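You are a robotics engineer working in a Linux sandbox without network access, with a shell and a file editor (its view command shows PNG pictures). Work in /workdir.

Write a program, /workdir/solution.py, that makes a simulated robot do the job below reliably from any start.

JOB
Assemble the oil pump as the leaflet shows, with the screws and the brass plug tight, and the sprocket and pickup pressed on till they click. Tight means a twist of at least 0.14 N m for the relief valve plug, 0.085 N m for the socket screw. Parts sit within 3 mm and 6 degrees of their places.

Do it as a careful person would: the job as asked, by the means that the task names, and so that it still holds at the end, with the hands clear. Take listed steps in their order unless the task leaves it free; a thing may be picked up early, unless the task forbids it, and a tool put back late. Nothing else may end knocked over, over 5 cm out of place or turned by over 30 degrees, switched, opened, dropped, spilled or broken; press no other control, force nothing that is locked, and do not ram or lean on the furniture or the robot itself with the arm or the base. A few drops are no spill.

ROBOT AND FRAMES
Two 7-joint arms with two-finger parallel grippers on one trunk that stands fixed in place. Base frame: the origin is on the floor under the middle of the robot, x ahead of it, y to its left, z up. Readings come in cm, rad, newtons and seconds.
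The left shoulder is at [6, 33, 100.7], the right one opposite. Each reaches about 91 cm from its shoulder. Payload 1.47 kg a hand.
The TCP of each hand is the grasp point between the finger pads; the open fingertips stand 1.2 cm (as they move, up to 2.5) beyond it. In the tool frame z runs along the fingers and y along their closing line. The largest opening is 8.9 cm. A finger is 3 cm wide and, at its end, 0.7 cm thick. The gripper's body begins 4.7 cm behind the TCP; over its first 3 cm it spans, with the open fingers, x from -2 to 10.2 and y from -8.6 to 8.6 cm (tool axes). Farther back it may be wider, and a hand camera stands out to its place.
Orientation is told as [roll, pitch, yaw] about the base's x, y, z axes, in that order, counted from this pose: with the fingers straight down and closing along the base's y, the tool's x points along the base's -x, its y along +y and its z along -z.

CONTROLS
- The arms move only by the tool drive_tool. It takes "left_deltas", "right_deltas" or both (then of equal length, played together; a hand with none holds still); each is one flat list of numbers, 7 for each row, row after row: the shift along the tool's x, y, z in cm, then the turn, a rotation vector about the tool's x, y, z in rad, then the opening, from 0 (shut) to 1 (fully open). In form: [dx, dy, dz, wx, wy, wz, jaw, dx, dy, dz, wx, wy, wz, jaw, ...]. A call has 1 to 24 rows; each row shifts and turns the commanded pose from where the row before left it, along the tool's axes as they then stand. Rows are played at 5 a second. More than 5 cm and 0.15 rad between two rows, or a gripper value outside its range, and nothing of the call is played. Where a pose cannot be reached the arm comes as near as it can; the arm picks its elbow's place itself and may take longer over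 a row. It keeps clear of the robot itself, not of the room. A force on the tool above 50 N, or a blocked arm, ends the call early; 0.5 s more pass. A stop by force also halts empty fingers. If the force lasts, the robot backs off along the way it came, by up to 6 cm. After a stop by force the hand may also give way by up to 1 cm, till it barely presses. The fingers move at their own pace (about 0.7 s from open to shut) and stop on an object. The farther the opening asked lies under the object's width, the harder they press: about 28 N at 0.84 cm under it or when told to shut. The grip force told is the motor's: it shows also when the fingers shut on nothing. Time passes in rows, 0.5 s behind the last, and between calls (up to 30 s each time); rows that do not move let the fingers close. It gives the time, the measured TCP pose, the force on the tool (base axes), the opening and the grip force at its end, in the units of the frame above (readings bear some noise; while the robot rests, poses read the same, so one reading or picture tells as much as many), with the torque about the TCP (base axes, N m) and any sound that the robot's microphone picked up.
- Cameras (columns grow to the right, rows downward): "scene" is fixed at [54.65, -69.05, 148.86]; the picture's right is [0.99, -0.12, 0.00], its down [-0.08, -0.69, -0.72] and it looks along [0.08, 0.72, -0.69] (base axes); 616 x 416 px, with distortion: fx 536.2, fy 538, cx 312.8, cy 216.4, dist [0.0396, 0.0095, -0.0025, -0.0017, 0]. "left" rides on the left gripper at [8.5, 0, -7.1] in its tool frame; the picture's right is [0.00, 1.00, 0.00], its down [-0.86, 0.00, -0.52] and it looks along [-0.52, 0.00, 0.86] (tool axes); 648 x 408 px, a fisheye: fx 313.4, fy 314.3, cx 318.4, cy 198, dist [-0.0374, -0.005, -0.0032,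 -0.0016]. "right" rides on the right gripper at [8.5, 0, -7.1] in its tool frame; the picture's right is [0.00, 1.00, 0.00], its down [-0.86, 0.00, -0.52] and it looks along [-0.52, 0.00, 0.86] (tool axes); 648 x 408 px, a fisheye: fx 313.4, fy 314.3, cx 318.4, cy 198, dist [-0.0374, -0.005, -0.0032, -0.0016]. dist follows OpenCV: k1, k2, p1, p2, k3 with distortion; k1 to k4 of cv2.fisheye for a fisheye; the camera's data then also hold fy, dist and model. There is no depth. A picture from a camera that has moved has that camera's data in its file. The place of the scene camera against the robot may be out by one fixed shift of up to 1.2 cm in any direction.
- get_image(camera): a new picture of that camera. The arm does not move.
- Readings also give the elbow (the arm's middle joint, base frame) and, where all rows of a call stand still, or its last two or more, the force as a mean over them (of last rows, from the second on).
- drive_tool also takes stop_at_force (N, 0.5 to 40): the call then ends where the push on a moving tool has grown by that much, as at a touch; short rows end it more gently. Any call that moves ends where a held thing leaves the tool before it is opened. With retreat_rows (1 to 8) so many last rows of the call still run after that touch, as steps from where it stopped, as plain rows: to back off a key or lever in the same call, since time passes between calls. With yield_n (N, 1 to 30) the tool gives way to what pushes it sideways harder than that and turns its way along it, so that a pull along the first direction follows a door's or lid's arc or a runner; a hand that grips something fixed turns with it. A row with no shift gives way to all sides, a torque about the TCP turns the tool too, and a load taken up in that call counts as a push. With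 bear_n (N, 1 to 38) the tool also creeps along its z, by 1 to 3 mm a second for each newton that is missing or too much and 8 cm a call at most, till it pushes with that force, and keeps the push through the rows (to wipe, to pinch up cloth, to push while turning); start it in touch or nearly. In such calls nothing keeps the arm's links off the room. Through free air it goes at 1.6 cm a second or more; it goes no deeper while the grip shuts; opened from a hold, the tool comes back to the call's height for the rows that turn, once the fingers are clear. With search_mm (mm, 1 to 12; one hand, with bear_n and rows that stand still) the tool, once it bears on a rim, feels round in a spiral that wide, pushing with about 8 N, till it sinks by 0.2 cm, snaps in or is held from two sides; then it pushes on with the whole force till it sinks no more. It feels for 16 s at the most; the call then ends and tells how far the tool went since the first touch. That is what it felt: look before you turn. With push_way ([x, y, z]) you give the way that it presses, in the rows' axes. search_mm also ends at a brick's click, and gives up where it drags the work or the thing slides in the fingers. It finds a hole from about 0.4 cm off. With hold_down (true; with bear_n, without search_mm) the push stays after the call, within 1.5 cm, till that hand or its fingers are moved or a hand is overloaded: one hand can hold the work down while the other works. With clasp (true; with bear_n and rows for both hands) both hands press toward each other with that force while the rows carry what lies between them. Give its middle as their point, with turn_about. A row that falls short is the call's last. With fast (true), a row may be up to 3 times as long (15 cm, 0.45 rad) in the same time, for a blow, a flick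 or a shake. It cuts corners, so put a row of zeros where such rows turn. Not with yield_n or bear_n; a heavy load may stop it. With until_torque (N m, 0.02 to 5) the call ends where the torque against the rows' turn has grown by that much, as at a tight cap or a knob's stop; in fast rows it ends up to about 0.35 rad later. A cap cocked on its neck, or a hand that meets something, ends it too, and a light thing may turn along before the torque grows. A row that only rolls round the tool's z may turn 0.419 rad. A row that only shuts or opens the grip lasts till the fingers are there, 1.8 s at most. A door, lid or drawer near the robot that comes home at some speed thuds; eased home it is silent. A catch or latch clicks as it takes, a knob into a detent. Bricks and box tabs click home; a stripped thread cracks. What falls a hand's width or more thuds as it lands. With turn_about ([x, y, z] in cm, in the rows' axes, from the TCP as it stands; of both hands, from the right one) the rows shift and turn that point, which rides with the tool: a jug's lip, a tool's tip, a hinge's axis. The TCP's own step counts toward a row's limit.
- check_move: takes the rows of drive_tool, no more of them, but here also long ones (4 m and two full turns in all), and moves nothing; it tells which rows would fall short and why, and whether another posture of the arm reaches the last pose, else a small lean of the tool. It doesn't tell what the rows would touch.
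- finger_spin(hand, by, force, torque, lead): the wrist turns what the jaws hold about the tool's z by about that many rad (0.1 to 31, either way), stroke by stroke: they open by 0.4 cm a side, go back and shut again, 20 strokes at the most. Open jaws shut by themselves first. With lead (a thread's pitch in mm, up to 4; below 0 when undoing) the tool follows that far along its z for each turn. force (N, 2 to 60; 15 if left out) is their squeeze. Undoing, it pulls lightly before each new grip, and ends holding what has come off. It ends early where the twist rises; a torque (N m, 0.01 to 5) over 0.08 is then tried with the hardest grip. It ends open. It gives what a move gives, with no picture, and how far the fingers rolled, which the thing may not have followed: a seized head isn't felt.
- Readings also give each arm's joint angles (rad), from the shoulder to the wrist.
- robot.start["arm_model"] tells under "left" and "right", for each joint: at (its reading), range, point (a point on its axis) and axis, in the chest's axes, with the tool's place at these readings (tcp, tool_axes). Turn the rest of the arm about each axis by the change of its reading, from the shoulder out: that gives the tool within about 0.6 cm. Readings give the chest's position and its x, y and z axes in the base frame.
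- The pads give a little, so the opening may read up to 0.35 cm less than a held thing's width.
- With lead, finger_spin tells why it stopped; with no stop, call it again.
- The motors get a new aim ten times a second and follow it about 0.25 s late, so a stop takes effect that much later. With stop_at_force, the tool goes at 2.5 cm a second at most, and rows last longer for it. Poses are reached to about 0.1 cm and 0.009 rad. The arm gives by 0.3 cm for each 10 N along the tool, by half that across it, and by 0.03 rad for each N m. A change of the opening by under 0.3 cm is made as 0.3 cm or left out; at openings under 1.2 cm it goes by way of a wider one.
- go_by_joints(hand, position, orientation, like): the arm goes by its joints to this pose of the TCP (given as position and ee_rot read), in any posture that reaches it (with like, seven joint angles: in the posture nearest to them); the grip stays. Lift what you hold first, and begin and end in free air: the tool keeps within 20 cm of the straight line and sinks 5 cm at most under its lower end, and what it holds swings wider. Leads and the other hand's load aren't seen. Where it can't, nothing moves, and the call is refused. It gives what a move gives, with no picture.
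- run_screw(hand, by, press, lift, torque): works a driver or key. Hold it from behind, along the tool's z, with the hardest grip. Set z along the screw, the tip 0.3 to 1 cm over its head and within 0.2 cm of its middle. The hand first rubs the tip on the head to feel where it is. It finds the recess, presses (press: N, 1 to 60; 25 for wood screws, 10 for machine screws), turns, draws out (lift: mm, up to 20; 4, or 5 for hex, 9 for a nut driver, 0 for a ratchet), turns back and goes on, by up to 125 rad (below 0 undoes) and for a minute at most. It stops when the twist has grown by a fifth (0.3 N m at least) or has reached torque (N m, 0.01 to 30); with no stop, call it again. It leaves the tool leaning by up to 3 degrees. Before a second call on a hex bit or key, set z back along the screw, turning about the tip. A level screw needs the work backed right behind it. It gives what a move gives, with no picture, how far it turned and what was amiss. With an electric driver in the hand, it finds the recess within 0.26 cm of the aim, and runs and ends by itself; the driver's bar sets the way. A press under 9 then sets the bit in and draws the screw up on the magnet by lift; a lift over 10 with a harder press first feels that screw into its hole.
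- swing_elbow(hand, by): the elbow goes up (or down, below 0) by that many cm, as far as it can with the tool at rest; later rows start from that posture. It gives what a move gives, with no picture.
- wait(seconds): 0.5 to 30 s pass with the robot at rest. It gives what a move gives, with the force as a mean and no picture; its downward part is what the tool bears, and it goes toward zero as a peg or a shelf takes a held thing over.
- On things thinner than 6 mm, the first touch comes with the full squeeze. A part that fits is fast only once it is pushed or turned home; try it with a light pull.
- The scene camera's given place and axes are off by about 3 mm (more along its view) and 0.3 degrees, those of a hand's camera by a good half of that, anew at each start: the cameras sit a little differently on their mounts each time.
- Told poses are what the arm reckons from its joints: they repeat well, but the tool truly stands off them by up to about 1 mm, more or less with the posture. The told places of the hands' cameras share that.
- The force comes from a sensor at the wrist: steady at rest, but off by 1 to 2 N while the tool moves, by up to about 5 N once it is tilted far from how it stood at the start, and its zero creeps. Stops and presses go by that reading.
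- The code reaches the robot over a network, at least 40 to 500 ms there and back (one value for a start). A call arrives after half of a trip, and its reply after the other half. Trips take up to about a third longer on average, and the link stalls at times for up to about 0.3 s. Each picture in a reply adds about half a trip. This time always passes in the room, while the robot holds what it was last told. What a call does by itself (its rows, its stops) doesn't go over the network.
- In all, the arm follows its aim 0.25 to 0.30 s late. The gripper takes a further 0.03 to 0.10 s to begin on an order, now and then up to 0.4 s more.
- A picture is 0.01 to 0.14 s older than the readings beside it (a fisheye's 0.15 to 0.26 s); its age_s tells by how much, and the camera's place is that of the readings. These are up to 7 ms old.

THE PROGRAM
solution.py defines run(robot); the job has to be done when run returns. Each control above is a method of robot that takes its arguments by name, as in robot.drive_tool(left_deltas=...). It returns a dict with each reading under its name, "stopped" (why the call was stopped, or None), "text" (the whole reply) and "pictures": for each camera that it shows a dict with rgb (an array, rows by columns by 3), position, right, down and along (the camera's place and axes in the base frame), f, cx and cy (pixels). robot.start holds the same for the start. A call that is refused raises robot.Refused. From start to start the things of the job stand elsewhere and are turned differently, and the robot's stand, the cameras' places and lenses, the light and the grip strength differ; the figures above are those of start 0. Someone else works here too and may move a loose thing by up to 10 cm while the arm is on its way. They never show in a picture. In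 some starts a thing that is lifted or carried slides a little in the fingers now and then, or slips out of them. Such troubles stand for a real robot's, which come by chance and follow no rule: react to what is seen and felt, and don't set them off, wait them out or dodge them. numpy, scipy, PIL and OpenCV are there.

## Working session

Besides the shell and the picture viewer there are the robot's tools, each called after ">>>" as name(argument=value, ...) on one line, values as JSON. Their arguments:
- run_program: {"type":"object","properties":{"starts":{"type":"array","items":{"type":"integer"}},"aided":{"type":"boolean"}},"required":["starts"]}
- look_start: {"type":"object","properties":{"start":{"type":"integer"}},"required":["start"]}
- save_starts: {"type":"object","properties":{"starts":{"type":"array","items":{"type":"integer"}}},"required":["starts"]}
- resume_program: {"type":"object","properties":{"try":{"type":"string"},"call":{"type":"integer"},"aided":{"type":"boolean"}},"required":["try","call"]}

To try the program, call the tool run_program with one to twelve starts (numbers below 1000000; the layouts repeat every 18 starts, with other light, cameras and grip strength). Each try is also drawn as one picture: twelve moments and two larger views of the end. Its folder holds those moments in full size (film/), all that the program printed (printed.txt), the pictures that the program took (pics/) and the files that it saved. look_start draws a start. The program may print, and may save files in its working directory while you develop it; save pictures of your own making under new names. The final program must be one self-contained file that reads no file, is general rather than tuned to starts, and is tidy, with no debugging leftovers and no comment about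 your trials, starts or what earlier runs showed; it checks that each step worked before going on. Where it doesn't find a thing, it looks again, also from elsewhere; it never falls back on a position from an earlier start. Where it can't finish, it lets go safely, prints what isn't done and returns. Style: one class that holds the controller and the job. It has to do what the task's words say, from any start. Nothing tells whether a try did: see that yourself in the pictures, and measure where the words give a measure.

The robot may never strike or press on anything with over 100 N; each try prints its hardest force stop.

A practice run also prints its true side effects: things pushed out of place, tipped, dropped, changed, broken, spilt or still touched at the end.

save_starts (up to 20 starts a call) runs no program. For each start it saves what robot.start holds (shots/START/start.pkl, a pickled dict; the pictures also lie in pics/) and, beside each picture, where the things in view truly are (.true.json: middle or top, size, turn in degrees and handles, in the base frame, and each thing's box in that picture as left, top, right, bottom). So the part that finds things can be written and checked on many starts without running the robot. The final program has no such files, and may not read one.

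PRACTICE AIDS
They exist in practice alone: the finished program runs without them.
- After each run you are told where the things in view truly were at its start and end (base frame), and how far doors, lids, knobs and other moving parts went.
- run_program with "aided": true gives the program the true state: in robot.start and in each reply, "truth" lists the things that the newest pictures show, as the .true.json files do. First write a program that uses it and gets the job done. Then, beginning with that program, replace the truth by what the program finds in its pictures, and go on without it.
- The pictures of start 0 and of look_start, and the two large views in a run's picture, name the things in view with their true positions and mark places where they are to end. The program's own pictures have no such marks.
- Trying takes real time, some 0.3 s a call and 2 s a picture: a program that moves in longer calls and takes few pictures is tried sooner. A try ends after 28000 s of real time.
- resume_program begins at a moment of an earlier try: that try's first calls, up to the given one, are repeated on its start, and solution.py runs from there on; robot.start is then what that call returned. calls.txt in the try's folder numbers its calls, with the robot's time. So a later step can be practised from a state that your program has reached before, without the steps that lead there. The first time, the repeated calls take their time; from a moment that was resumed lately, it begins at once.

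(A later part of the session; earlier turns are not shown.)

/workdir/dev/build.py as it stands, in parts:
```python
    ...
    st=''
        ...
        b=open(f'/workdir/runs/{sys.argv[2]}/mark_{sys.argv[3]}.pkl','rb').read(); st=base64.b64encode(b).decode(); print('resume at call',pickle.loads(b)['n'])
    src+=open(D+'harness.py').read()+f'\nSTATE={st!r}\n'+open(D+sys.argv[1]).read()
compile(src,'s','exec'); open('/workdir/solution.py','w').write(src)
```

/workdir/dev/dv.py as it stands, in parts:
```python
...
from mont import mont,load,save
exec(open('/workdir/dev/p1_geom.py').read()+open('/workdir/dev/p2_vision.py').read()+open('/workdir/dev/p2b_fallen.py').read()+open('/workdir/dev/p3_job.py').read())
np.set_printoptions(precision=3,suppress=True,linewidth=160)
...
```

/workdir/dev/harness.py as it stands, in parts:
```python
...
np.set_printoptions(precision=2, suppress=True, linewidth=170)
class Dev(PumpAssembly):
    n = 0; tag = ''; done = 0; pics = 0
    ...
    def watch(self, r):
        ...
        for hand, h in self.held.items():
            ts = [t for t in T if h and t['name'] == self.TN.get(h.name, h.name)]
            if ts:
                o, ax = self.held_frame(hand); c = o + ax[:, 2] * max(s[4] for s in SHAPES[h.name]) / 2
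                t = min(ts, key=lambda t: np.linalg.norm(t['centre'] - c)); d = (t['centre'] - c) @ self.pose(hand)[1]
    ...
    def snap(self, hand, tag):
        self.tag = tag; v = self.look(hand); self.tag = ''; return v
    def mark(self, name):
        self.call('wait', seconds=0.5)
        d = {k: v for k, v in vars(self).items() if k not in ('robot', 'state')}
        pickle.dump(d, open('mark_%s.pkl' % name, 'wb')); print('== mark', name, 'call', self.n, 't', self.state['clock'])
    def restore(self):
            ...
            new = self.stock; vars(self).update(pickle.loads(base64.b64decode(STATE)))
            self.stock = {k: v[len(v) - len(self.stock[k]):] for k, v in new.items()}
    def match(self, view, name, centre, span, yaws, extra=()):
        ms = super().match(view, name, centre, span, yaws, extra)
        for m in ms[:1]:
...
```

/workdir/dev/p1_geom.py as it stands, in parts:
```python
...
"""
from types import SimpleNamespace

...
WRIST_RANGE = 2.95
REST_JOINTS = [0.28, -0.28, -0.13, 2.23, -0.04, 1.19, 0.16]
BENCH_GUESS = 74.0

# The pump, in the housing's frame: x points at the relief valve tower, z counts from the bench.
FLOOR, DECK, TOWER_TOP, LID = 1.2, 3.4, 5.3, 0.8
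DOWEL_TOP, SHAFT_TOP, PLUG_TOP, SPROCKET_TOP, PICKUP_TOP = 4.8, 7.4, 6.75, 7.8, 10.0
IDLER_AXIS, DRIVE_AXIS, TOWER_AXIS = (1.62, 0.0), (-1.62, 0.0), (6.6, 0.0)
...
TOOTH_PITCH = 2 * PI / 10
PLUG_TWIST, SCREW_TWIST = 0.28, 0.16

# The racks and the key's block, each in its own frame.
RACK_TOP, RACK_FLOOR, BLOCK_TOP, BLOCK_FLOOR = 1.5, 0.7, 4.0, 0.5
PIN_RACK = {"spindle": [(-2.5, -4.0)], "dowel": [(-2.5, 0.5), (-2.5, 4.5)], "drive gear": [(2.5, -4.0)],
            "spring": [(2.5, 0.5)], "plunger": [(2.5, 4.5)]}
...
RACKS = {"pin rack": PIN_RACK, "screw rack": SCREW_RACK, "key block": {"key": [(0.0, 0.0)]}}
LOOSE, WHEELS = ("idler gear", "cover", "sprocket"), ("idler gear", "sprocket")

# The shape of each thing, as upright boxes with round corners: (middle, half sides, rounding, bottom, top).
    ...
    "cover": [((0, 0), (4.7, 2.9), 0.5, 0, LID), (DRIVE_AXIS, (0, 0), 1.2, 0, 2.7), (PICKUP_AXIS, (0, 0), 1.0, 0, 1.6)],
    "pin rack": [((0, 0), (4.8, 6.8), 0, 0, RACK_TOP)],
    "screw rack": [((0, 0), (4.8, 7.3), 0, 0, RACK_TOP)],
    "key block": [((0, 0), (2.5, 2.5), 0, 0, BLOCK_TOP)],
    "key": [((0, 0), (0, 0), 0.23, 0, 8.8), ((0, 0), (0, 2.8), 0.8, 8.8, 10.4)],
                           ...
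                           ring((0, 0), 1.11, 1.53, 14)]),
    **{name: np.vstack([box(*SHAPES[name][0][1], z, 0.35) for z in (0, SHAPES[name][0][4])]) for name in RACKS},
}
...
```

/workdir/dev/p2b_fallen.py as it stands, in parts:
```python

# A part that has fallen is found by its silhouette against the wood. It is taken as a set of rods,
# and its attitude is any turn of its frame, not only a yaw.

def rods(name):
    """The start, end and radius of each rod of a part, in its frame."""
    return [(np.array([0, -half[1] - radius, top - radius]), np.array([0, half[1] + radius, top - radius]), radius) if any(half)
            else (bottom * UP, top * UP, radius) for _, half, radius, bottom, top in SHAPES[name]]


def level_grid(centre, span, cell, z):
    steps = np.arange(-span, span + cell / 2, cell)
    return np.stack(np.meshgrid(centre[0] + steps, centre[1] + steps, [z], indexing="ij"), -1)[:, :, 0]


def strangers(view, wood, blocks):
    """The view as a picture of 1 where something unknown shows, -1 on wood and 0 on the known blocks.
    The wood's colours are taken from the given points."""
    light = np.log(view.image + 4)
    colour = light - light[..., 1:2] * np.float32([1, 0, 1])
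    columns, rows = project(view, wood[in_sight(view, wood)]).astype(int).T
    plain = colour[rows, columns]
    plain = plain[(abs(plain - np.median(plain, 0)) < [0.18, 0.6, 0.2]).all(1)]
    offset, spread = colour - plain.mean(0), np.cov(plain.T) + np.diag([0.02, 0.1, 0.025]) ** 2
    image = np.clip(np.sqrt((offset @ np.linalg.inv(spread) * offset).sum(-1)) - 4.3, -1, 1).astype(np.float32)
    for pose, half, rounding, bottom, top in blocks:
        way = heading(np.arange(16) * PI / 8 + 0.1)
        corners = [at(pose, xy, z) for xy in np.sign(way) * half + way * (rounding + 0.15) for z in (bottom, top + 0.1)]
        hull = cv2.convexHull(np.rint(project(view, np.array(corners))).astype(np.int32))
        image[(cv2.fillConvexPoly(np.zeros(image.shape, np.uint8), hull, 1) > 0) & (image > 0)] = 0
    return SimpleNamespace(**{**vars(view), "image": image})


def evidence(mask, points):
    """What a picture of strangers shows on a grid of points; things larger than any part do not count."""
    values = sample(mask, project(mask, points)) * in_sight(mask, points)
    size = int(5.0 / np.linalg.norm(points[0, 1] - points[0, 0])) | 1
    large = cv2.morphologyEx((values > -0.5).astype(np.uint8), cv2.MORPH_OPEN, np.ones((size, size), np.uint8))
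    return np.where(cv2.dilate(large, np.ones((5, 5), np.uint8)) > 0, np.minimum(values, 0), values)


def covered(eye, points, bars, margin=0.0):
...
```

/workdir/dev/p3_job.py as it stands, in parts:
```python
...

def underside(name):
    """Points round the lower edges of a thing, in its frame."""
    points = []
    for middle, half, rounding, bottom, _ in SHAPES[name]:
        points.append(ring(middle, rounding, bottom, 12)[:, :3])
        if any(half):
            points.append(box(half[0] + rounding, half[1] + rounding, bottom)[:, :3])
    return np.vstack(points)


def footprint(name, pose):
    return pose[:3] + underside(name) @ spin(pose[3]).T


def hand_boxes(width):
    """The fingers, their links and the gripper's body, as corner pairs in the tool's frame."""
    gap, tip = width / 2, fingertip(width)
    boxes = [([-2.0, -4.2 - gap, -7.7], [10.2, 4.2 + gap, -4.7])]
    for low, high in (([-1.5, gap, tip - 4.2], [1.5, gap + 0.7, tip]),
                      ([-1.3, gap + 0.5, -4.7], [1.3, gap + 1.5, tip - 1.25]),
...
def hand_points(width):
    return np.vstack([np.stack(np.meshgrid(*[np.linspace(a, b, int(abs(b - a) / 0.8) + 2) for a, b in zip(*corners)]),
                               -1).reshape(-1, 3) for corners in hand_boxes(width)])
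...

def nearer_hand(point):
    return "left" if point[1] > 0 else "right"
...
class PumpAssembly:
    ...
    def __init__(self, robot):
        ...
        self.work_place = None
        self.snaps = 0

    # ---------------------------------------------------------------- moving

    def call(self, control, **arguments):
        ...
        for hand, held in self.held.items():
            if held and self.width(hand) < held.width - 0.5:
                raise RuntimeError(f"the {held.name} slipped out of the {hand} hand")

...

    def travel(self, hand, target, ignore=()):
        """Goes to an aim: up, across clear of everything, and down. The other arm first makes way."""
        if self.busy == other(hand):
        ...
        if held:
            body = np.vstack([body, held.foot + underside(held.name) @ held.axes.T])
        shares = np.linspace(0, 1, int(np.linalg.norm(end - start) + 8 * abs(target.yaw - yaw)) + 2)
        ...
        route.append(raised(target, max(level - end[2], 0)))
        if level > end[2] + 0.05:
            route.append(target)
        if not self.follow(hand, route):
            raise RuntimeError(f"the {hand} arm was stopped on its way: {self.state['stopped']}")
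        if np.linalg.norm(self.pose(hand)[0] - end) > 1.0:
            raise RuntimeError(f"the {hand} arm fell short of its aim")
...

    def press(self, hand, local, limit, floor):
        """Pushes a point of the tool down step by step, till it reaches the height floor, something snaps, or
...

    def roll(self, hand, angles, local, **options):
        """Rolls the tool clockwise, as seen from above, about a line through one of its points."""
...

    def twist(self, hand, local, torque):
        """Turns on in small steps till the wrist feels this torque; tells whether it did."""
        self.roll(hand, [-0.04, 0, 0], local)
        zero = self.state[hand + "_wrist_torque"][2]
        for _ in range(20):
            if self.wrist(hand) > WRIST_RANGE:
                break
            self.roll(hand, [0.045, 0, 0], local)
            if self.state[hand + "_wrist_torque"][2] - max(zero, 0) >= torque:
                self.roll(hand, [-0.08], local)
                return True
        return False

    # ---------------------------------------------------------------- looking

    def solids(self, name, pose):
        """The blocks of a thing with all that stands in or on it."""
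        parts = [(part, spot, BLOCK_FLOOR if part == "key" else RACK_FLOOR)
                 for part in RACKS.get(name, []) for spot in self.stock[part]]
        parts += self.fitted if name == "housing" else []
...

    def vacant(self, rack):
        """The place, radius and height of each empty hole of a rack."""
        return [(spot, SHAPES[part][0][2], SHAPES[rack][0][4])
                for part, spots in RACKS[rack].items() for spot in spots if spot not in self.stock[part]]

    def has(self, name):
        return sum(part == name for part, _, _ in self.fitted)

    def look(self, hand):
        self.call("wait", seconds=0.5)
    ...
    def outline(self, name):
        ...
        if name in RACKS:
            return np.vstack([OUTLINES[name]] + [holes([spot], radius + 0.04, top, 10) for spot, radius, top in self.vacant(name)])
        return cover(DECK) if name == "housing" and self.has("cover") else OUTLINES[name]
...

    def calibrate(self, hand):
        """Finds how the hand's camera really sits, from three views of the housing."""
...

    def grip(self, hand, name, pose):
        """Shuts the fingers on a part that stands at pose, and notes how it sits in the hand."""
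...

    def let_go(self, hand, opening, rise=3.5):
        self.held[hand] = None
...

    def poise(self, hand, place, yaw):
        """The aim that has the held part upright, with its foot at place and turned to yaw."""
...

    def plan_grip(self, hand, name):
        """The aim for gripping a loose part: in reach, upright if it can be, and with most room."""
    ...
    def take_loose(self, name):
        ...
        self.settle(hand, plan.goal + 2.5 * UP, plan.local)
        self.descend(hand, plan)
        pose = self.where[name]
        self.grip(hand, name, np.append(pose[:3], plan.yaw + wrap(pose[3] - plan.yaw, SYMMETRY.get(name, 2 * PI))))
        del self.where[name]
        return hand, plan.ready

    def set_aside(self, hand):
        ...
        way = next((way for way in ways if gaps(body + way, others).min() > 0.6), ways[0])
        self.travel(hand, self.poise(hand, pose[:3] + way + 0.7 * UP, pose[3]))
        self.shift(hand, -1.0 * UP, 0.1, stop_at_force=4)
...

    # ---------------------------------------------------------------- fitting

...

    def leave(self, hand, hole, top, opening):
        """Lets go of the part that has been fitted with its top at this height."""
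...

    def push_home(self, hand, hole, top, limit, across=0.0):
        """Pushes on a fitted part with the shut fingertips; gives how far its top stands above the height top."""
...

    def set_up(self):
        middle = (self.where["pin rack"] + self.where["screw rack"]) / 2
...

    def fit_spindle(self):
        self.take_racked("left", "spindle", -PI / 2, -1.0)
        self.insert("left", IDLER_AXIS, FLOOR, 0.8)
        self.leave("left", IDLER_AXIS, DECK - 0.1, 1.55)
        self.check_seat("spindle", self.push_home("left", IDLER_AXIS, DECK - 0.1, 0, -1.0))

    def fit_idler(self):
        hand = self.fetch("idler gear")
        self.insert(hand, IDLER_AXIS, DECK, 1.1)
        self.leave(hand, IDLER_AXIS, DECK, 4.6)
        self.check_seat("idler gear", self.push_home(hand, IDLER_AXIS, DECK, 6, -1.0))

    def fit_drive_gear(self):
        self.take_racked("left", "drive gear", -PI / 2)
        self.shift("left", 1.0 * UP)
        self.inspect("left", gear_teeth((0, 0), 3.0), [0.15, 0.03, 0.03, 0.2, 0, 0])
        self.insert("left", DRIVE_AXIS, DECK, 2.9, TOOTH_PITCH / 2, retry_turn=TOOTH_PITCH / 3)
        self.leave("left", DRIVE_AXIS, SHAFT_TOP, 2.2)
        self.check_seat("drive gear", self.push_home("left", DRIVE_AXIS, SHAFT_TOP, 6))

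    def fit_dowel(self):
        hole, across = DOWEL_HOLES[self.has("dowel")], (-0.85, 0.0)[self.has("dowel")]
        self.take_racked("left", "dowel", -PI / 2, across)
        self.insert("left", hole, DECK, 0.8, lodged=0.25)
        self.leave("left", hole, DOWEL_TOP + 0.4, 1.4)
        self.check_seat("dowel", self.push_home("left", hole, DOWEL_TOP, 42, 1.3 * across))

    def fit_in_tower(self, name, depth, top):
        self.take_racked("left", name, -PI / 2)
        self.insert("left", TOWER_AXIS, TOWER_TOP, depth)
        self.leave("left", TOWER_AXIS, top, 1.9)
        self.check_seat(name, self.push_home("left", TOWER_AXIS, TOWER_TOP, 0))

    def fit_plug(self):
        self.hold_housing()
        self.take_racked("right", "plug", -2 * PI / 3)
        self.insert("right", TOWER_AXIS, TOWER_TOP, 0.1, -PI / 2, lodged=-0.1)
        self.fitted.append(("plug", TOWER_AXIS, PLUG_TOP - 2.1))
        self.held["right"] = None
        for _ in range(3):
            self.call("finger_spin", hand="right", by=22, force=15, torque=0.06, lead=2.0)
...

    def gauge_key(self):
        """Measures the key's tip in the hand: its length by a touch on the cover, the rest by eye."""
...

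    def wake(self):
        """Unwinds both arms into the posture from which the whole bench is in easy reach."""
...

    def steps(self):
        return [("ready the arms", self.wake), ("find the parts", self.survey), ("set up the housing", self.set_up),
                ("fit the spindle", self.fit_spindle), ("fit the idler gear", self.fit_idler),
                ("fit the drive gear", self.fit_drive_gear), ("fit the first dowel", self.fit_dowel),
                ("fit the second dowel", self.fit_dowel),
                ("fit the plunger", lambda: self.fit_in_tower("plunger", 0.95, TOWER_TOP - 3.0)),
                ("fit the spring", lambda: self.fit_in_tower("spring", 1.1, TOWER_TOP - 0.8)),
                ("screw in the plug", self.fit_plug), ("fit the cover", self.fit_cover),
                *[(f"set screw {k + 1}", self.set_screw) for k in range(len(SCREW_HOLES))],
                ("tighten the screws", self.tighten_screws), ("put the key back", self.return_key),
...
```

```bash
cd /workdir/dev; cp p3_job.py old/p3_v26.py; cat > /tmp/e.py <<'E'
exec(open('/workdir/dev/ed.py').read())
with F('p1_geom.py') as f:
    f.R('PLUG_TWIST, SCREW_TWIST = 0.28, 0.16','PLUG_TWIST, SCREW_TWIST = 0.22, 0.15')
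    f.R('''LOOSE, WHEELS = ("idler gear", "cover", "sprocket"), ("idler gear", "sprocket")
''','''RACK_OF = {part: rack for rack, layout in RACKS.items() for part in layout}
LOOSE, WHEELS = ("idler gear", "cover", "sprocket"), ("idler gear", "sprocket")
REVERSIBLE = ("spindle", "dowel", "plunger", "spring", "idler gear")
''')
    f.R('''RACK_TOP, RACK_FLOOR, BLOCK_TOP, BLOCK_FLOOR = 1.5, 0.7, 4.0, 0.5
''','''HOLE_FLOOR = {"pin rack": 0.7, "screw rack": 0.7, "key block": 0.5}
''')
    f.R('0, 0, RACK_TOP)]','0, 0, 1.5)]',2); f.R('0, 0, BLOCK_TOP)]','0, 0, 4.0)]')
    f.R('SHAPES[name][0][4])]) for name in RACKS}','tallness(name))]) for name in RACKS}')
    f.R('BENCH_GUESS = 74.0\n','BENCH_GUESS, BENCH_EDGE = 74.0, 48.0\n')
open('/workdir/dev/p2b_fallen.py','w').write('''

# A part that has fallen is found by its silhouette against the wood. It is taken as a set of rods,
# and it may be turned in any way.

def rods(name):
    """The start, end and radius of each rod of a part, in its frame."""
    found = []
    for middle, half, rounding, bottom, top in SHAPES[name]:
        if any(half):
            radius, length = (top - bottom) / 2, half[1] + rounding
            side = half[0] + rounding - radius
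            found += [(np.array([x, -length, top - radius]), np.array([x, length, top - radius]), radius)
                      for x in np.linspace(-side, side, int(1.3 * side / radius) + 1)]
        else:
            found.append((np.append(middle, bottom), np.append(middle, top), rounding))
    return found


def skin(name):
    """Points all over a part, in its frame."""
    points = []
    for start, end, radius in rods(name):
        across = np.linalg.svd([end - start])[2][1:]
        points += [centre + radius * heading(np.arange(8) * PI / 4) @ across
                   for centre in np.linspace(start, end, int(np.linalg.norm(end - start) / 0.8) + 2)]
    return np.vstack(points)


def level_grid(centre, span, cell, z):
    steps = np.arange(-span, span + cell / 2, cell)
    return np.stack(np.meshgrid(centre[0] + steps, centre[1] + steps, [z], indexing="ij"), -1)[:, :, 0]


def strangers(view, blocks):
    """The view as a picture of 1 where something unknown shows, -1 on wood, and 0 on the given blocks."""
    light = np.log(view.image + 4)
    colour = light - light[..., 1:2] * np.float32([1, 0, 1])
    bench = np.vstack([level_grid((62, y), 12, 0.5, BENCH_GUESS) for y in (-14, 14)])
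    wood = sample(SimpleNamespace(image=colour), project(view, bench))[in_sight(view, bench)]
    red, bright, blue = np.moveaxis(colour - np.median(wood, 0), -1, 0)
    grey, black, brass = (blue - 0.1 * bright - 0.17) / 0.06, (-bright - 1.25) / 0.2, (-blue - 0.36) / 0.08
    image = np.clip(np.max([grey, black, brass, (abs(red + 0.06) - 0.33) / 0.06], 0), -1, 1).astype(np.float32)
    way = heading(np.arange(16) * PI / 8 + 0.1)
    for pose, half, rounding, bottom, top in blocks:
        corners = [at(pose, xy, z) for xy in np.sign(way) * half + way * (rounding + 0.12) for z in (bottom, top + 0.05)]
        cv2.fillConvexPoly(image, cv2.convexHull(np.rint(project(view, np.array(corners))).astype(np.int32)), 0)
    return SimpleNamespace(**{**vars(view), "image": image})


def evidence(mask, grid):
    """What a picture of strangers shows on a grid of points; things larger than any part do not count."""
    values = sample(mask, project(mask, grid)) * in_sight(mask, grid)
    size = int(7.5 / np.linalg.norm(grid[0, 1] - grid[0, 0])) | 1
    large = cv2.morphologyEx((values > -0.8).astype(np.uint8), cv2.MORPH_OPEN, np.ones((size, size), np.uint8))
    return np.where(cv2.dilate(large, np.ones((3, 3), np.uint8)) > 0, np.minimum(values, 0), values)


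def seeds(masks, centre, span, count):
    """The places at which the views agree best that something unknown is there."""
    grids = np.array([level_grid(centre, span, 0.2, BENCH_GUESS + height) for height in (0.5, 1.2, 2.0, 2.9, 4.0, 6.0)])
    votes = np.array([cv2.GaussianBlur(sum(evidence(mask, grid) for mask in masks), (0, 0), 1.2) for grid in grids])
    found = []
    while len(found) < count and votes.max() > 0.15 * len(masks):
        found.append(grids[np.unravel_index(votes.argmax(), votes.shape)])
        votes[np.linalg.norm((grids - found[-1])[..., :2], axis=-1) < 1.8] = -9
    return found


def covered(eye, points, name, origins, turns, margin=0.0):
    """For each trial pose of a part, which of the points it hides from the eye."""
    ahead = unit(points.mean(0) - eye)
    axes = np.linalg.svd([ahead])[2][1:].T

    def flat(places):
        return ((places - eye) @ axes / ((places - eye) @ ahead)[:, None]).astype(np.float32)

    spots, hidden = flat(points).T, False
    for start, end, radius in rods(name):
        starts, ends = origins + turns.apply(start), origins + turns.apply(end)
        ray, a, b = (starts + ends) / 2 - eye, flat(starts), flat(ends)
        way, depth = unit(b - a + 1e-9), (ray @ ahead)[:, None].astype(np.float32)
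        end_on = abs((unit(ends - starts) * unit(ray)).sum(1))[:, None].astype(np.float32)
        along, across = (abs(w @ spots - (w * (a + b) / 2).sum(1)[:, None]) for w in (way, way[:, ::-1] * np.float32([1, -1])))
        beyond = np.maximum(along - np.linalg.norm(b - a, axis=1)[:, None] / 2 - margin / depth, 0) / (end_on + 0.02)
        hidden = hidden | (beyond ** 2 + across ** 2 < ((radius + margin) / depth) ** 2)
    return hidden


def silhouette_fit(masks, name, seed, ground):
    """The resting pose near seed in which a part covers the most of what is unknown and the least wood, found by
    breeding trial poses. ground(points) gives the height of what lies below."""
    surface, random = skin(name), np.random.default_rng(0)
    middle, size = (surface.min(0) + surface.max(0)) / 2, np.ptp(surface, axis=0).max()
    grid = level_grid(seed, 0.8 * size + 1.5, (size + 2.5) / 40, seed[2])
    points, patches = grid.reshape(-1, 3), [(mask.origin, evidence(mask, grid).ravel()) for mask in masks]
    middles, turns = seed + random.normal(0, 0.2 * size, (2000, 3)), Rotation.random(2000, 0)
    for spread in 0.82 ** np.arange(20):
        outside = middles[:, None] + (surface - middle) @ turns.inv().as_matrix()
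        middles[:, 2] += (ground(outside) - outside[..., 2]).max(1)
        origins = middles - turns.apply(middle)
        score = sum(covered(eye, points, name, origins, turns).astype(np.float32) @ values for eye, values in patches)
        best = np.argsort(0.2 * abs(score.max()) * middles[:, 2] / size - score)[:int(8 + 70 * spread)]
        origin, turn, centre, parents = origins[best[:1]], turns[best[:1]], middles[best[0]], np.resize(best, 400)
        noise = random.normal(0, spread, (400, 6)) * (np.arange(400) >= len(best))[:, None]
        middles, turns = middles[parents] + 0.12 * size * noise[:, :3], Rotation.from_rotvec(0.45 * noise[:, 3:]) * turns[parents]
    met, total = 0, 1e-6
    for eye, values in patches:
        inside, around = (covered(eye, points, name, origin, turn, margin)[0] for margin in (0, 0.6))
        met += np.maximum(values[inside], 0).sum()
        total += (0.3 + 0.7 * abs(values[inside])).sum() + np.maximum(values[around & ~inside], 0).sum()
    return SimpleNamespace(name=name, origin=origin[0], axes=turn[0].as_matrix(), middle=centre, merit=met / total)
''')
with F('p3_job.py') as f:
    # hand model
    f.R('''    """The fingers, their links and the gripper's body, as corner pairs in the tool's frame."""
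    gap, tip = width / 2, fingertip(width)
    boxes = [([-2.0, -4.2 - gap, -7.7], [10.2, 4.2 + gap, -4.7])]
''','''    """The wrist, the gripper's body, and the fingers with their links, as corner pairs in the tool's frame."""
    gap, tip = width / 2, fingertip(width)
    boxes = [([-4.4, -4.4, -20.0], [4.4, 4.4, -7.7]), ([-2.0, -4.2 - gap, -7.7], [10.2, 4.2 + gap, -4.7])]
''')
    f.R('int(abs(b - a) / 0.8) + 2) for','min(int(abs(b - a) / 0.8) + 2, 7)) for')
    f.between('def underside(name)','def footprint','''def underside(name):
    """Points round the lower edges of a thing, in its frame."""
    points = []
    for middle, half, rounding, bottom, _ in SHAPES[name]:
        points.append(ring(middle, rounding, bottom, 12)[:, :3])
        if any(half):
            points.append(box(half[0] + rounding, half[1] + rounding, bottom)[:, :3])
    return np.vstack(points)


''')
    f.R('''def nearer_hand(point):''','''def reaches(hand, target):
    """Whether the arm gets to an aim, and to just above it."""
    return (abs(target.yaw - outward(hand, target.tcp)) < 2.7
            and max(stretch(hand, target.tcp + [[0, 0, 0], [0, 0, 5]], target.tool)) < MAX_STRETCH)


def poise(hand, held, place, yaw):
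    """The aim that has a held part upright, with its foot at place and turned to yaw."""
    return aim(place, *stance(hand, place, spin(yaw) @ held.axes.T), held.foot)


def holding(name, tcp, tool, origin, axes, point):
    """How a part sits in the hand once the pads have shut on this point of it."""
    return SimpleNamespace(name=name, foot=(origin - tcp) @ tool - [0, (point - tcp) @ tool[:, 1], 0], axes=tool.T @ axes)


def nearer_hand(point):''')
    f.R('''        self.snaps = 0

''','''        self.tight = set()
        self.snaps = 0
        self.last_place = None
        self.random = np.random.default_rng(0)

''')
    f.R('''            if held and self.width(hand) < held.width - 0.5:
''','''            if held and (self.width(hand) < 0.2 or "left the tool" in str(self.state["stopped"])):
                self.held[hand], self.last_place = None, self.pose(hand)[0]
''')
    f.R('''    def travel(self, hand, target, ignore=()):
        """Goes to an aim: up, across clear of everything, and down. The other arm first makes way."""''',
    '''    def travel(self, hand, target, ignore=(), hover=False):
        """Goes to an aim: up, across clear of everything, and down unless it is to hover. The other arm first makes way."""''')
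    f.R('held.foot + underside(held.name) @ held.axes.T])','held.foot + skin(held.name) @ held.axes.T])')
    f.R('''        if level > end[2] + 0.05:
            route.append(target)
        if not self.follow(hand, route):''','''        if level > end[2] + 0.05 and not hover:
            route.append(target)
        if not self.follow(hand, route, 2.5 if held else 4.0):''')
    f.R('self.pose(hand)[0] - end) > 1.0','self.pose(hand)[0] - route[-1].tcp) > 1.0')
    f.between('    def press(self','    def roll(self','''    def press(self, hand, local, limit, floor, wiggle=0.0):
        """Pushes a point of the tool down step by step, till it reaches the height floor, something snaps, or
        the force is at its limit. The arm's give is made up for, so that the push stays plumb. With wiggle,
        the tool also turns to and fro by that angle under the load."""
        tcp, tool = self.pose(hand)
        inward, start = unit((shoulder(hand) - tcp) * [1, 1, 0]), tcp + tool @ local
        asked, snaps = np.zeros(6), self.snaps
        pause = np.outer([1, 1, -1, -1, -1, -1, 1, 1, 0, 0] if wiggle else [0, 0], np.r_[0, 0, 0, wiggle / 2 * UP @ tool])
        for _ in range(24):
            force = self.force(hand)
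            if self.snaps > snaps or force[2] > limit - 0.5 or self.point(hand, local)[2] < floor:
                break
            down, touching = np.clip(0.07 * (limit - force[2]), 0.08, 0.2 + 0.01 * force[2]), force[2] > 1
            way = touching * (0.36 * down * inward + 0.025 * force * [1, 1, 0]) - down * UP
            row = np.r_[way @ tool, 0.6 * touching * Rotation.from_matrix(self.pose(hand)[1].T @ tool).as_rotvec()]
            asked += row
            if not self.drive(hand, np.vstack([row, pause if touching else pause[-2:]]), turn_about=list(local)):
                return
        back = np.r_[(self.point(hand, local) - start) @ tool, 0, 0, 0] - asked
        self.drive(hand, np.tile(back / 4, (4, 1)), turn_about=list(local))

''')
    f.between('    def twist(self','    # ---------------------------------------------------------------- looking','''    def twist(self, hand, local, torque):
        """Turns on in small steps till the wrist feels this torque, or the torque grows no more; tells whether
        it came near to it."""
        self.roll(hand, [-0.04, 0, 0], local)
        zero, felt = max(self.state[hand + "_wrist_torque"][2], 0), [0.0] * 4
        while felt[-1] < torque and not felt[-1] <= felt[-4] > 0.8 * torque and len(felt) < 22 and self.wrist(hand) < WRIST_RANGE:
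            self.roll(hand, [0.045, 0, 0], local)
            felt.append(self.state[hand + "_wrist_torque"][2] - zero)
        self.roll(hand, [-0.08], local)
        return max(felt) > 0.8 * torque

''')
    f.R('''(part, spot, BLOCK_FLOOR if part == "key" else RACK_FLOOR)
                 for part in''','''(part, spot, HOLE_FLOOR[name]) for part in''')
    f.between('    def vacant(self','    def look(self','''    def vacant(self, rack):
        """The place and radius of each empty hole of a rack."""
        return [(spot, SHAPES[part][0][2] + 0.04) for part, spots in RACKS[rack].items() for spot in spots
                if spot not in self.stock[part]]

    def has(self, name, hole=None):
        return sum(part == name and hole in (None, spot) for part, spot, _ in self.fitted)

''')
    f.R('holes([spot], radius + 0.04, top, 10) for spot, radius, top in self.vacant(name)','holes([spot], radius, tallness(name), 10) for spot, radius in self.vacant(name)')
    # gripping
    f.between('    def grip(self','    def let_go','''    def grip(self, hand, name, origin, axes, point, width=None):
        """Shuts the fingers on a point of a part, and notes how the part sits in the hand."""
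        held, opening = holding(name, *self.pose(hand), origin, axes, point), self.opening[hand]
        self.set_opening(hand, 0)
        if self.width(hand) < 0.25 or width and not width - 0.35 < self.width(hand) < width + 0.45:
            self.set_opening(hand, opening)
            raise RuntimeError(f"the {hand} hand did not get hold of the {name}")
        self.held[hand] = held

''')
    f.between('    def poise(self','    def plan_grip','''    def inspect(self, hand, edges, slack, starts=(np.zeros(6),), axes=None):
        """Measures how the held part sits in the hand; its outline may be given in other axes than its own."""
        held, view = self.held[hand], self.look(hand)
        axes = held.axes if axes is None else axes
        change, share = max((fit(view, edges, start, slack, (self.point(hand, held.foot), view.tool @ axes)) for start in starts),
                            key=lambda result: result[1])
        if share > 0.4:
            held.foot, turned = frame(change, (held.foot, axes))
            held.axes = turned @ axes.T @ held.axes

    def gauge(self, hand):
        """Measures how far down the held part reaches, by a touch on the bench in front of the housing."""
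        held = self.held[hand]
        self.travel(hand, aim(at(self.work_place, (0, -7.5), 1.5), *self.stance(hand), held.foot))
        if self.shift(hand, -2.5 * UP, 0.12, stop_at_force=3):
            raise RuntimeError(f"the {held.name} does not touch the bench")
        held.foot = held.foot - self.height(hand, held.foot) * UP @ self.pose(hand)[1]
        self.shift(hand, 2.0 * UP)

    def take_racked(self, hand, name, turn, across=0.0):
        """Draws the next such part out of its rack, with the hand turned by turn against the rack."""
        rack, (_, height, width), spot = RACK_OF[name], GRIPS[name], self.stock[name][0]
        local = [across, 0, fingertip(width)]

        def target(z):
            pose = self.where[rack]
            return aim(at(pose, spot, HOLE_FLOOR[rack] + z), in_range(hand, pose, pose[3] + turn), local=local)

        self.opening[hand] = 5.5
        self.approach(hand, rack, lambda: target(tallness(name) + 2.0))
        if name != "key":
            self.set_opening(hand, width + 0.9)
        self.stock[name].pop(0)
        self.last_place = target(0).goal
        self.descend(hand, target(height))
        self.settle(hand, target(height).goal, local, 0.08)
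        self.grip(hand, name, target(0).goal, spin(self.where[rack][3] if name == "key" else target(0).yaw), target(height).goal, width)
        self.shift(hand, 0.5 * UP, 0.25)
        self.shift(hand, (tallness(rack) + 0.5) * UP, 0.6)

''')
    f.R('''        self.descend(hand, plan)
        pose = self.where[name]
        self.grip(hand, name, np.append(pose[:3], plan.yaw + wrap(pose[3] - plan.yaw, SYMMETRY.get(name, 2 * PI))))
        del self.where[name]
''','''        pose = self.where.pop(name)
        self.last_place = pose[:3]
        self.descend(hand, plan)
        self.grip(hand, name, pose[:3], spin(plan.yaw + wrap(pose[3] - plan.yaw, SYMMETRY.get(name, 2 * PI))), plan.goal, width)
''')
    f.R('self.travel(hand, self.poise(hand, pose[:3]','self.travel(hand, poise(hand, self.held[hand], pose[:3]')
    f.between('    # ---------------------------------------------------------------- fitting','    def set_up(self)','''    # ---------------------------------------------------------------- parts that got away

    def strays(self):
        """The parts that are not in a rack, at a known place on the bench, in a hand or in the pump."""
        return [name for name in GRIPS if (len(RACKS[RACK_OF[name]][name]) - len(self.stock[name]) if name in RACK_OF
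                                           else name not in self.where) > self.has(name)]

    def hole_blocks(self):
        return [(np.append(at(self.where[rack], spot), 0), (0, 0), radius, HOLE_FLOOR[rack], tallness(rack))
                for rack in RACKS for spot, radius in self.vacant(rack)]

    def relief(self, centre):
        """A function that gives the height of whatever is known to lie below points near centre."""
        grid = level_grid(centre, 15, 0.1, np.mean(list(self.bench.values())))
        heights = grid[..., 2].copy()
        for block in self.blocks():
            heights = np.where(beside(grid, block) < 0.01, np.maximum(heights, block[0][2] + block[4]), heights)
        for block in self.hole_blocks():
            heights[beside(grid, block) < 0.15] = block[0][2] + block[3]

        def ground(points):
            cells = np.clip(np.rint((points - grid[0, 0])[..., :2] / 0.1).astype(int), 0, len(grid) - 1)
            return heights[cells[..., 0], cells[..., 1]]
        return ground

    def look_round(self, name, place, distance, span):
        """Looks at a place from three sides, and gives the best fit of a part within span of it."""
        hand, masks = nearer_hand(place), []
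        known = self.hole_blocks() + [block for thing, pose in self.where.items() for block in self.solids(thing, pose)[thing in RACKS:]]
        self.opening[hand] = FULL_OPEN
        for turn in (-2.0, 0, 2.0):
            yaw = outward(hand, place)
            views = [aim(place, yaw + turn, -lean * heading(yaw), [-3.0, 0, distance]) for lean in (0, 0.2, 0.4, 0.6)]
            self.travel(hand, next((view for view in views if reaches(hand, view)), views[-1]), hover=True)
            masks.append(strangers(self.look(hand), known))
        fits = [silhouette_fit(masks, name, seed, self.relief(seed)) for seed in seeds(masks, place, span, int(span / 3) + 1)]
        return max(fits, key=lambda part: part.merit, default=SimpleNamespace(merit=0))

    def find_stray(self, name):
        """Looks for a part round the place where it was last, then over the whole bench, and then from close by."""
        fits = []
        for x, y in [self.last_place[:2]] + [(x, y) for x in (58, 70) for y in (0, 20, -20)]:
            fits.append(self.look_round(name, np.array([x, y, BENCH_GUESS + 1]), 17, 16))
            if fits[-1].merit > 0.6:
                break
        for rough in sorted(fits, key=lambda part: -part.merit)[:3]:
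            part = self.look_round(name, rough.middle, 9, 3.0) if rough.merit > 0.25 else rough
            if part.merit > 0.4:
                self.last_place = part.middle
                return part
        raise RuntimeError(f"the {name} is nowhere to be seen")

    def room(self, target, points, blocks):
        """How much room these points of the tool have, at an aim, from the blocks and from the bench."""
        points = target.tcp + points @ target.tool.T
        points = points[points[:, 2] < BENCH_GUESS + 12.5]
        return min(gaps(points, blocks).min(initial=9), points[:, 2].min(initial=99) - np.mean(list(self.bench.values())))

    def home(self, name):
        """The hole of its rack that a part goes back to."""
        return RACKS[RACK_OF[name]][name][-len(self.stock[name]) - 1]

    def way_home(self, hand, held, opening):
        """The turn and depth with which a part that is held like this goes best into its rack, if there are any."""
        rack, body, blocks, ways = RACK_OF[held.name], hand_points(opening), self.blocks(), []
        pose, deepest = self.where[rack], tallness(rack) - HOLE_FLOOR[rack] - 0.05
        for turn in np.add.outer([0, PI], [0, 0.2, -0.2, 0.45, -0.45]).ravel() if held.name == "key" else np.arange(24) * PI / 12:
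            target = poise(hand, held, at(pose, self.home(held.name), tallness(rack)), pose[3] + turn)
            if reaches(hand, target):
                depth = min(deepest, max((depth for depth in (0.2, 0.35, 0.55, 0.75, 1.5, 2.5, deepest)
                                          if self.room(raised(target, -depth), body, blocks) > 0.05), default=-9))
                aside = self.room(raised(target, 0.8), body, blocks)
                if depth > 0:
                    ways.append((min(depth, 1.5) + min(aside, 0.7) - 0.1 * abs(wrap(turn, PI)) * (held.name == "key")
                                 - 0.02 * abs(target.yaw - outward(hand, pose)), turn, depth))
        return max(ways)[1:] if ways else None

    def plan_pick(self, hand, part):
        """The best aim for gripping a fallen part. A grip with which it can be stood up comes first; failing that,
        any grip that gets it out into the open."""
        name, blocks, own, plans = part.name, self.blocks(), solid(part.name, np.zeros(4)), []
        axis, height, width = ((0, 0), 6.9, 0.46) if name == "key" else GRIPS[name]
        ends = [(part.origin, part.axes)]
        if name in REVERSIBLE:
            ends.append((part.origin + tallness(name) * part.axes[:, 2], part.axes * [1, -1, -1]))
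        for (origin, axes), turn in product(ends, np.arange(24) * PI / 12):
            yaw = in_range(hand, origin, np.arctan2(axes[1, 2], axes[0, 2]) + turn)
            askew = attitude(yaw)[:, 1] @ axes[:, 2]
            proper = abs(askew) < 0.1 and axes[2, 2] > -0.5
            goal = origin + axes @ np.append(axis, height + 0.35) if proper else part.middle
            opening = 0.9 + (width if proper else 2 * abs((skin(name) @ axes.T + origin - goal) @ attitude(yaw)[:, 1]).max())
            if proper:
                axes = Rotation.from_rotvec(askew * np.cross(attitude(yaw)[:, 1], axes[:, 2])).as_matrix() @ axes
                origin = goal - axes @ np.append(axis, height + 0.35)
            body = hand_points(min(opening, FULL_OPEN))
            for pitch, across, depth in product(PITCHES if proper else PITCHES[:4], (0, 0.7, -0.7, 1.05, -1.05, 1.25, -1.25), (0.3, 0.45, 0.7)):
                plan = aim(goal, yaw, -pitch * heading(yaw), [across, 0, fingertip(opening - 0.9) - depth])
                plan.held, plan.opening, plan.proper = holding(name, plan.tcp, plan.tool, origin, axes, goal), opening, proper
                plan.pitch = pitch + wrap(np.arctan2(*plan.held.axes[[0, 2], 2]) - PI) - pitch
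                plan.merit = (0.6 * min(1.5 - abs(across), depth, 0.6) - 0.15 * abs(pitch) - 0.2 * abs(askew * (1 - askew ** 2))
                              - 0.02 * abs(across) + self.random.normal(0, 0.01))
                if proper and plan.held.axes[2, 2] < -0.28:
                    plan.merit += 1 + 0.3 * -plan.held.axes[2, 2]
                else:
                    plan.proper = False
                plan.body, plan.frame = body, (origin, axes)
                if opening < FULL_OPEN and reaches(hand, plan):
                    plans.append(plan)
        free = []
        for plan in sorted(plans, key=lambda plan: -plan.merit):
            if self.room(plan, plan.body, blocks) > 0.03 and gaps((plan.body - plan.held.foot) @ plan.held.axes, own).min() > 0.1:
                plan.merit += min(self.room(raised(plan, 0.4), plan.body, blocks), 0.4)
                free.append(plan)
        free.sort(key=lambda plan: -plan.merit)
        for plan in [plan for plan in free if plan.proper][:40]:
            if name not in RACK_OF or self.way_home(hand, plan.held, plan.opening):
                return plan
        for plan in free:
            plan.merit -= plan.proper * 1.2
            plan.proper = False
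        return max(free, key=lambda plan: plan.merit, default=None)

    def pick(self, hand, part, plan):
        """Grips a fallen part as planned and lifts it."""
        above = part.middle[2] + np.ptp(skin(part.name) @ part.axes[2]) / 2 + 1.8 - plan.goal[2]
        self.opening[hand] = plan.opening
        self.travel(hand, raised(plan, above))
        self.follow(hand, [raised(plan, 0.6)], 0.4, stop_at_force=8)
        if self.point(hand, plan.local)[2] > plan.goal[2] + 0.9:
            raise RuntimeError(f"the {hand} hand met something on its way to the {part.name}")
        self.settle(hand, plan.goal + 0.6 * UP, plan.local)
        self.shift(hand, (plan.goal - self.point(hand, plan.local)) * UP, 0.12, stop_at_force=4)
        self.grip(hand, part.name, *plan.frame, plan.goal)
        self.shift(hand, unit(UP + plan.frame[1][:, 2] * (plan.frame[1][2, 2] > 0.4)), 0.25)
        self.shift(hand, (3.5 if part.name == "key" else 1.0) * UP, 0.6)

    def lay_down(self, hand, opening):
        """Puts the held part down in the free strip along the bench's front edge: a loose part flat, a racked one
        on its side with its foot pointing away from the robot."""
        held, body, blocks, options = self.held[hand], hand_points(opening), self.blocks(), []
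        load, side = held.foot + skin(held.name) @ held.axes.T, 1 if RACK_OF.get(held.name, "pin rack") == "pin rack" else -1
        middle = (load.min(0) + load.max(0)) / 2
        for y, turn, pitch in product((8, 14, 0), np.arange(-10, 11) * PI / 12, PITCHES):
            place = np.array([BENCH_EDGE + 4.7, side * y, self.bench[hand]])
            yaw = outward(hand, place) + turn
            target = aim(place, yaw, -pitch * heading(yaw), middle)
            target = raised(target, 0.1 - ((np.vstack([load, body]) - middle) @ target.tool[2]).min())
            axis, points = target.tool @ held.axes[:, 2], target.tcp + load @ target.tool.T
            if reaches(hand, target) and self.room(target, body, blocks) > 0.05:
                upright = abs(axis[2]) if held.name in REVERSIBLE else axis[2]
                wish = 4 * upright if held.name in LOOSE else -2 * abs(upright - 0.1) - 0.5 * axis[0]
                space = min(gaps(points, blocks).min(), points[:, 0].min() - BENCH_EDGE, 2.5)
                options.append((wish + space - 0.3 * abs(pitch) - 0.01 * abs(y - 8) - 0.01 * abs(turn), target))
        if not options:
            raise RuntimeError(f"there is no room to put the {held.name} down")
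        target = max(options, key=lambda option: option[0])[1]
        self.travel(hand, raised(target, 1.2))
        self.shift(hand, -1.3 * UP, 0.12, stop_at_force=3)
        self.last_place = target.goal
        self.let_go(hand, self.width(hand) + 0.9, 5.0)

    def put_back(self, hand):
        """Stands the held part in its rack, or else puts it down."""
        held, opening = self.held[hand], self.width(hand) + 0.8
        way = held.name in RACK_OF and self.way_home(hand, held, opening)
        if not way:
            return self.lay_down(hand, opening)
        rack = RACK_OF[held.name]
        self.last_place = at(self.where[rack], self.home(held.name))
        self.insert(hand, self.home(held.name), tallness(rack), way[1], way[0], min(way[1] - 0.25, 0.45), rack)
        self.let_go(hand, opening, tallness(held.name) / 3 + 2.5)

    def recover(self, name):
        """Finds a part that got away, and handles it till it stands in its rack or lies flat on the bench."""
        for _ in range(6):
            part = self.find_stray(name)
            upright = (abs(part.axes[2, 2]) if name in REVERSIBLE else part.axes[2, 2]) > 0.96
            foot = part.middle - tallness(name) / 2 * UP
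            if upright and name in RACK_OF:
                hole = at(self.where[RACK_OF[name]], self.home(name), HOLE_FLOOR[RACK_OF[name]])
                if np.linalg.norm(foot - hole) < 0.45:
                    return self.stock[name].insert(0, self.home(name))
            elif upright and foot[2] < BENCH_GUESS + 0.6:
                self.where[name] = np.append(foot, np.arctan2(part.axes[1, 0], part.axes[0, 0]))
                return self.spot(nearer_hand(foot), name)
            first = nearer_hand(self.where[RACK_OF[name]] if name in RACK_OF else foot)
            for hand in (first, other(first)):
                plan = self.plan_pick(hand, part)
                if plan:
                    break
            else:
                raise RuntimeError(f"the {name} lies where no hand gets at it")
            self.pick(hand, part, plan)
            if plan.proper:
                self.put_back(hand)
            else:
                self.lay_down(hand, plan.opening)
        raise RuntimeError(f"the {name} does not get back to its place")

    def free_hands(self):
        """Puts back what the hands hold, and takes them out of the way."""
        for hand in ("right", "left"):
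            self.call("wait", seconds=0.5)
            if self.held[hand]:
                self.shift(hand, 3.5 * UP, 0.4)
                try:
                    self.put_back(hand)
                except RuntimeError:
                    if self.held[hand]:
                        self.lay_down(hand, self.width(hand) + 0.8)
            elif self.pose(hand)[0][2] < BENCH_GUESS + 15:
                self.let_go(hand, self.opening[hand] or min(self.width(hand) + 1.5, FULL_OPEN), 5.0)
            self.rest(hand)

    def regroup(self):
        """Brings the bench back into a known state after a step has gone wrong."""
        self.free_hands()
        for name in ("housing", *LOOSE):
            if name in self.where:
                self.spot(nearer_hand(self.where[name]), name)
        if self.work_place is not None:
            for name in self.strays():
                self.recover(name)
            self.clear_lane()

    # ---------------------------------------------------------------- fitting

    def height(self, hand, local, thing="housing"):
        return self.point(hand, local)[2] - self.where[thing][2]

    def insert(self, hand, hole, mouth, depth, turn=0.0, lodged=None, thing="housing"):
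        """Lowers the held part's foot by depth from the height mouth into a hole of a thing, or onto a shaft.
        Where it does not go in by lodged, it is lifted and tried again a little to the side."""
        held, lodged = self.held[hand], depth / 2 if lodged is None else lodged

        def target(z, tries=0):
            pose = self.where[thing]
            aside = 0.085 * np.sqrt(tries) * heading(2.4 * tries)
            return poise(hand, held, at(pose, hole + aside, z), pose[3] + turn)

        def entered():
            return mouth - self.height(hand, held.foot, thing)

        for count in (5, 20):
            if thing == "housing":
                self.approach(hand, thing, lambda: target(max(mouth, DECK) + 1.0), fitting=True)
            else:
                self.travel(hand, target(mouth + 1.0))
            floor = self.where[thing][2] + mouth - depth + 0.1
            for tries in range(count):
                self.shift(hand, target(mouth + 0.3, tries).goal - self.point(hand, held.foot), 0.4, stop_at_force=8)
                self.settle(hand, target(mouth + 0.3, tries).goal, held.foot)
                self.shift(hand, (entered() - depth) * UP, 0.15, stop_at_force=4)
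                if entered() < lodged:
                    self.press(hand, held.foot, 9 if thing == "housing" else 4, floor, wiggle=0.14)
                if entered() >= lodged:
                    if entered() < depth - 0.2 and thing == "housing":
                        self.press(hand, held.foot, 14, floor)
                    return
                self.shift(hand, (entered() + 0.3) * UP, 0.3)
            if count < 10 and abs(held.axes[2, 2]) > 0.9:
                self.gauge(hand)
        raise RuntimeError(f"the {held.name} does not go into its place")

    def leave(self, hand, hole, top, opening):
        """Lets go of the part that has been fitted with its top at this height."""
        held = self.held[hand]
        dragged = (self.point(hand, held.foot) - at(self.where["housing"], hole))[:2]
        if np.linalg.norm(dragged) > 0.3:
            self.where["housing"] = self.where["housing"] + np.append(dragged, [0, 0])
        self.fitted.append((held.name, hole, top - tallness(held.name)))
        self.shift(hand, 0.1 * UP)
        self.let_go(hand, opening)

    def push_home(self, hand, hole, top, limit, across=0.0):
        """Pushes on a fitted part with the shut fingertips; gives how far its top stands above the height top."""
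        def target():
            pose = self.where["housing"]
            return aim(at(pose, hole, top + 1.6), in_range(hand, pose, pose[3]), local=local)

        local = np.array([across, 0, fingertip(0)])
        if np.linalg.norm(self.point(hand, local) - target().goal) > 9:
            self.opening[hand] = FULL_OPEN
            self.approach(hand, "housing", lambda: raised(target(), 4.0))
        self.opening[hand] = 0
        self.travel(hand, target())
        if not self.shift(hand, -2.1 * UP, 0.15, stop_at_force=4) and limit:
            self.press(hand, local, limit, self.where["housing"][2] + top - 0.4)
        excess = self.height(hand, local) - top
        self.shift(hand, 2.0 * UP)
        return excess

    def check_seat(self, hand, excess):
        """Takes the part that was fitted last for not fitted if it stands off its seat; one that is stuck too
        high is gripped again."""
        if abs(excess) < 0.3:
            return
        name, hole, z = self.fitted.pop()
        pose, (axis, height, width) = self.where["housing"], GRIPS[name]
        self.last_place = origin = at(pose, hole, z + excess)
        if excess > 0:
            target = aim(at(np.append(origin, pose[3]), axis, height), in_range(hand, pose, pose[3]), local=[0, 0, fingertip(width)])
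            self.set_opening(hand, width + 0.9)
            self.descend(hand, target)
            self.grip(hand, name, origin, spin(pose[3]), target.goal, width)
            self.shift(hand, 1.0 * UP, 0.2)
        raise RuntimeError(f"the {name} stands {excess:+.1f} cm off its seat")

''')
    f.between('    def fit_spindle','    def wake','''    def fit_spindle(self):
        if not self.has("spindle"):
            self.take_racked("left", "spindle", -PI / 2, -1.0)
            self.insert("left", IDLER_AXIS, FLOOR, 0.8)
            self.leave("left", IDLER_AXIS, DECK - 0.1, 1.55)
        self.check_seat("left", self.push_home("left", IDLER_AXIS, DECK - 0.1, 0, -1.0))

    def fit_idler(self):
        hand = "left"
        if not self.has("idler gear"):
            hand = self.fetch("idler gear")
            self.insert(hand, IDLER_AXIS, DECK, 1.1)
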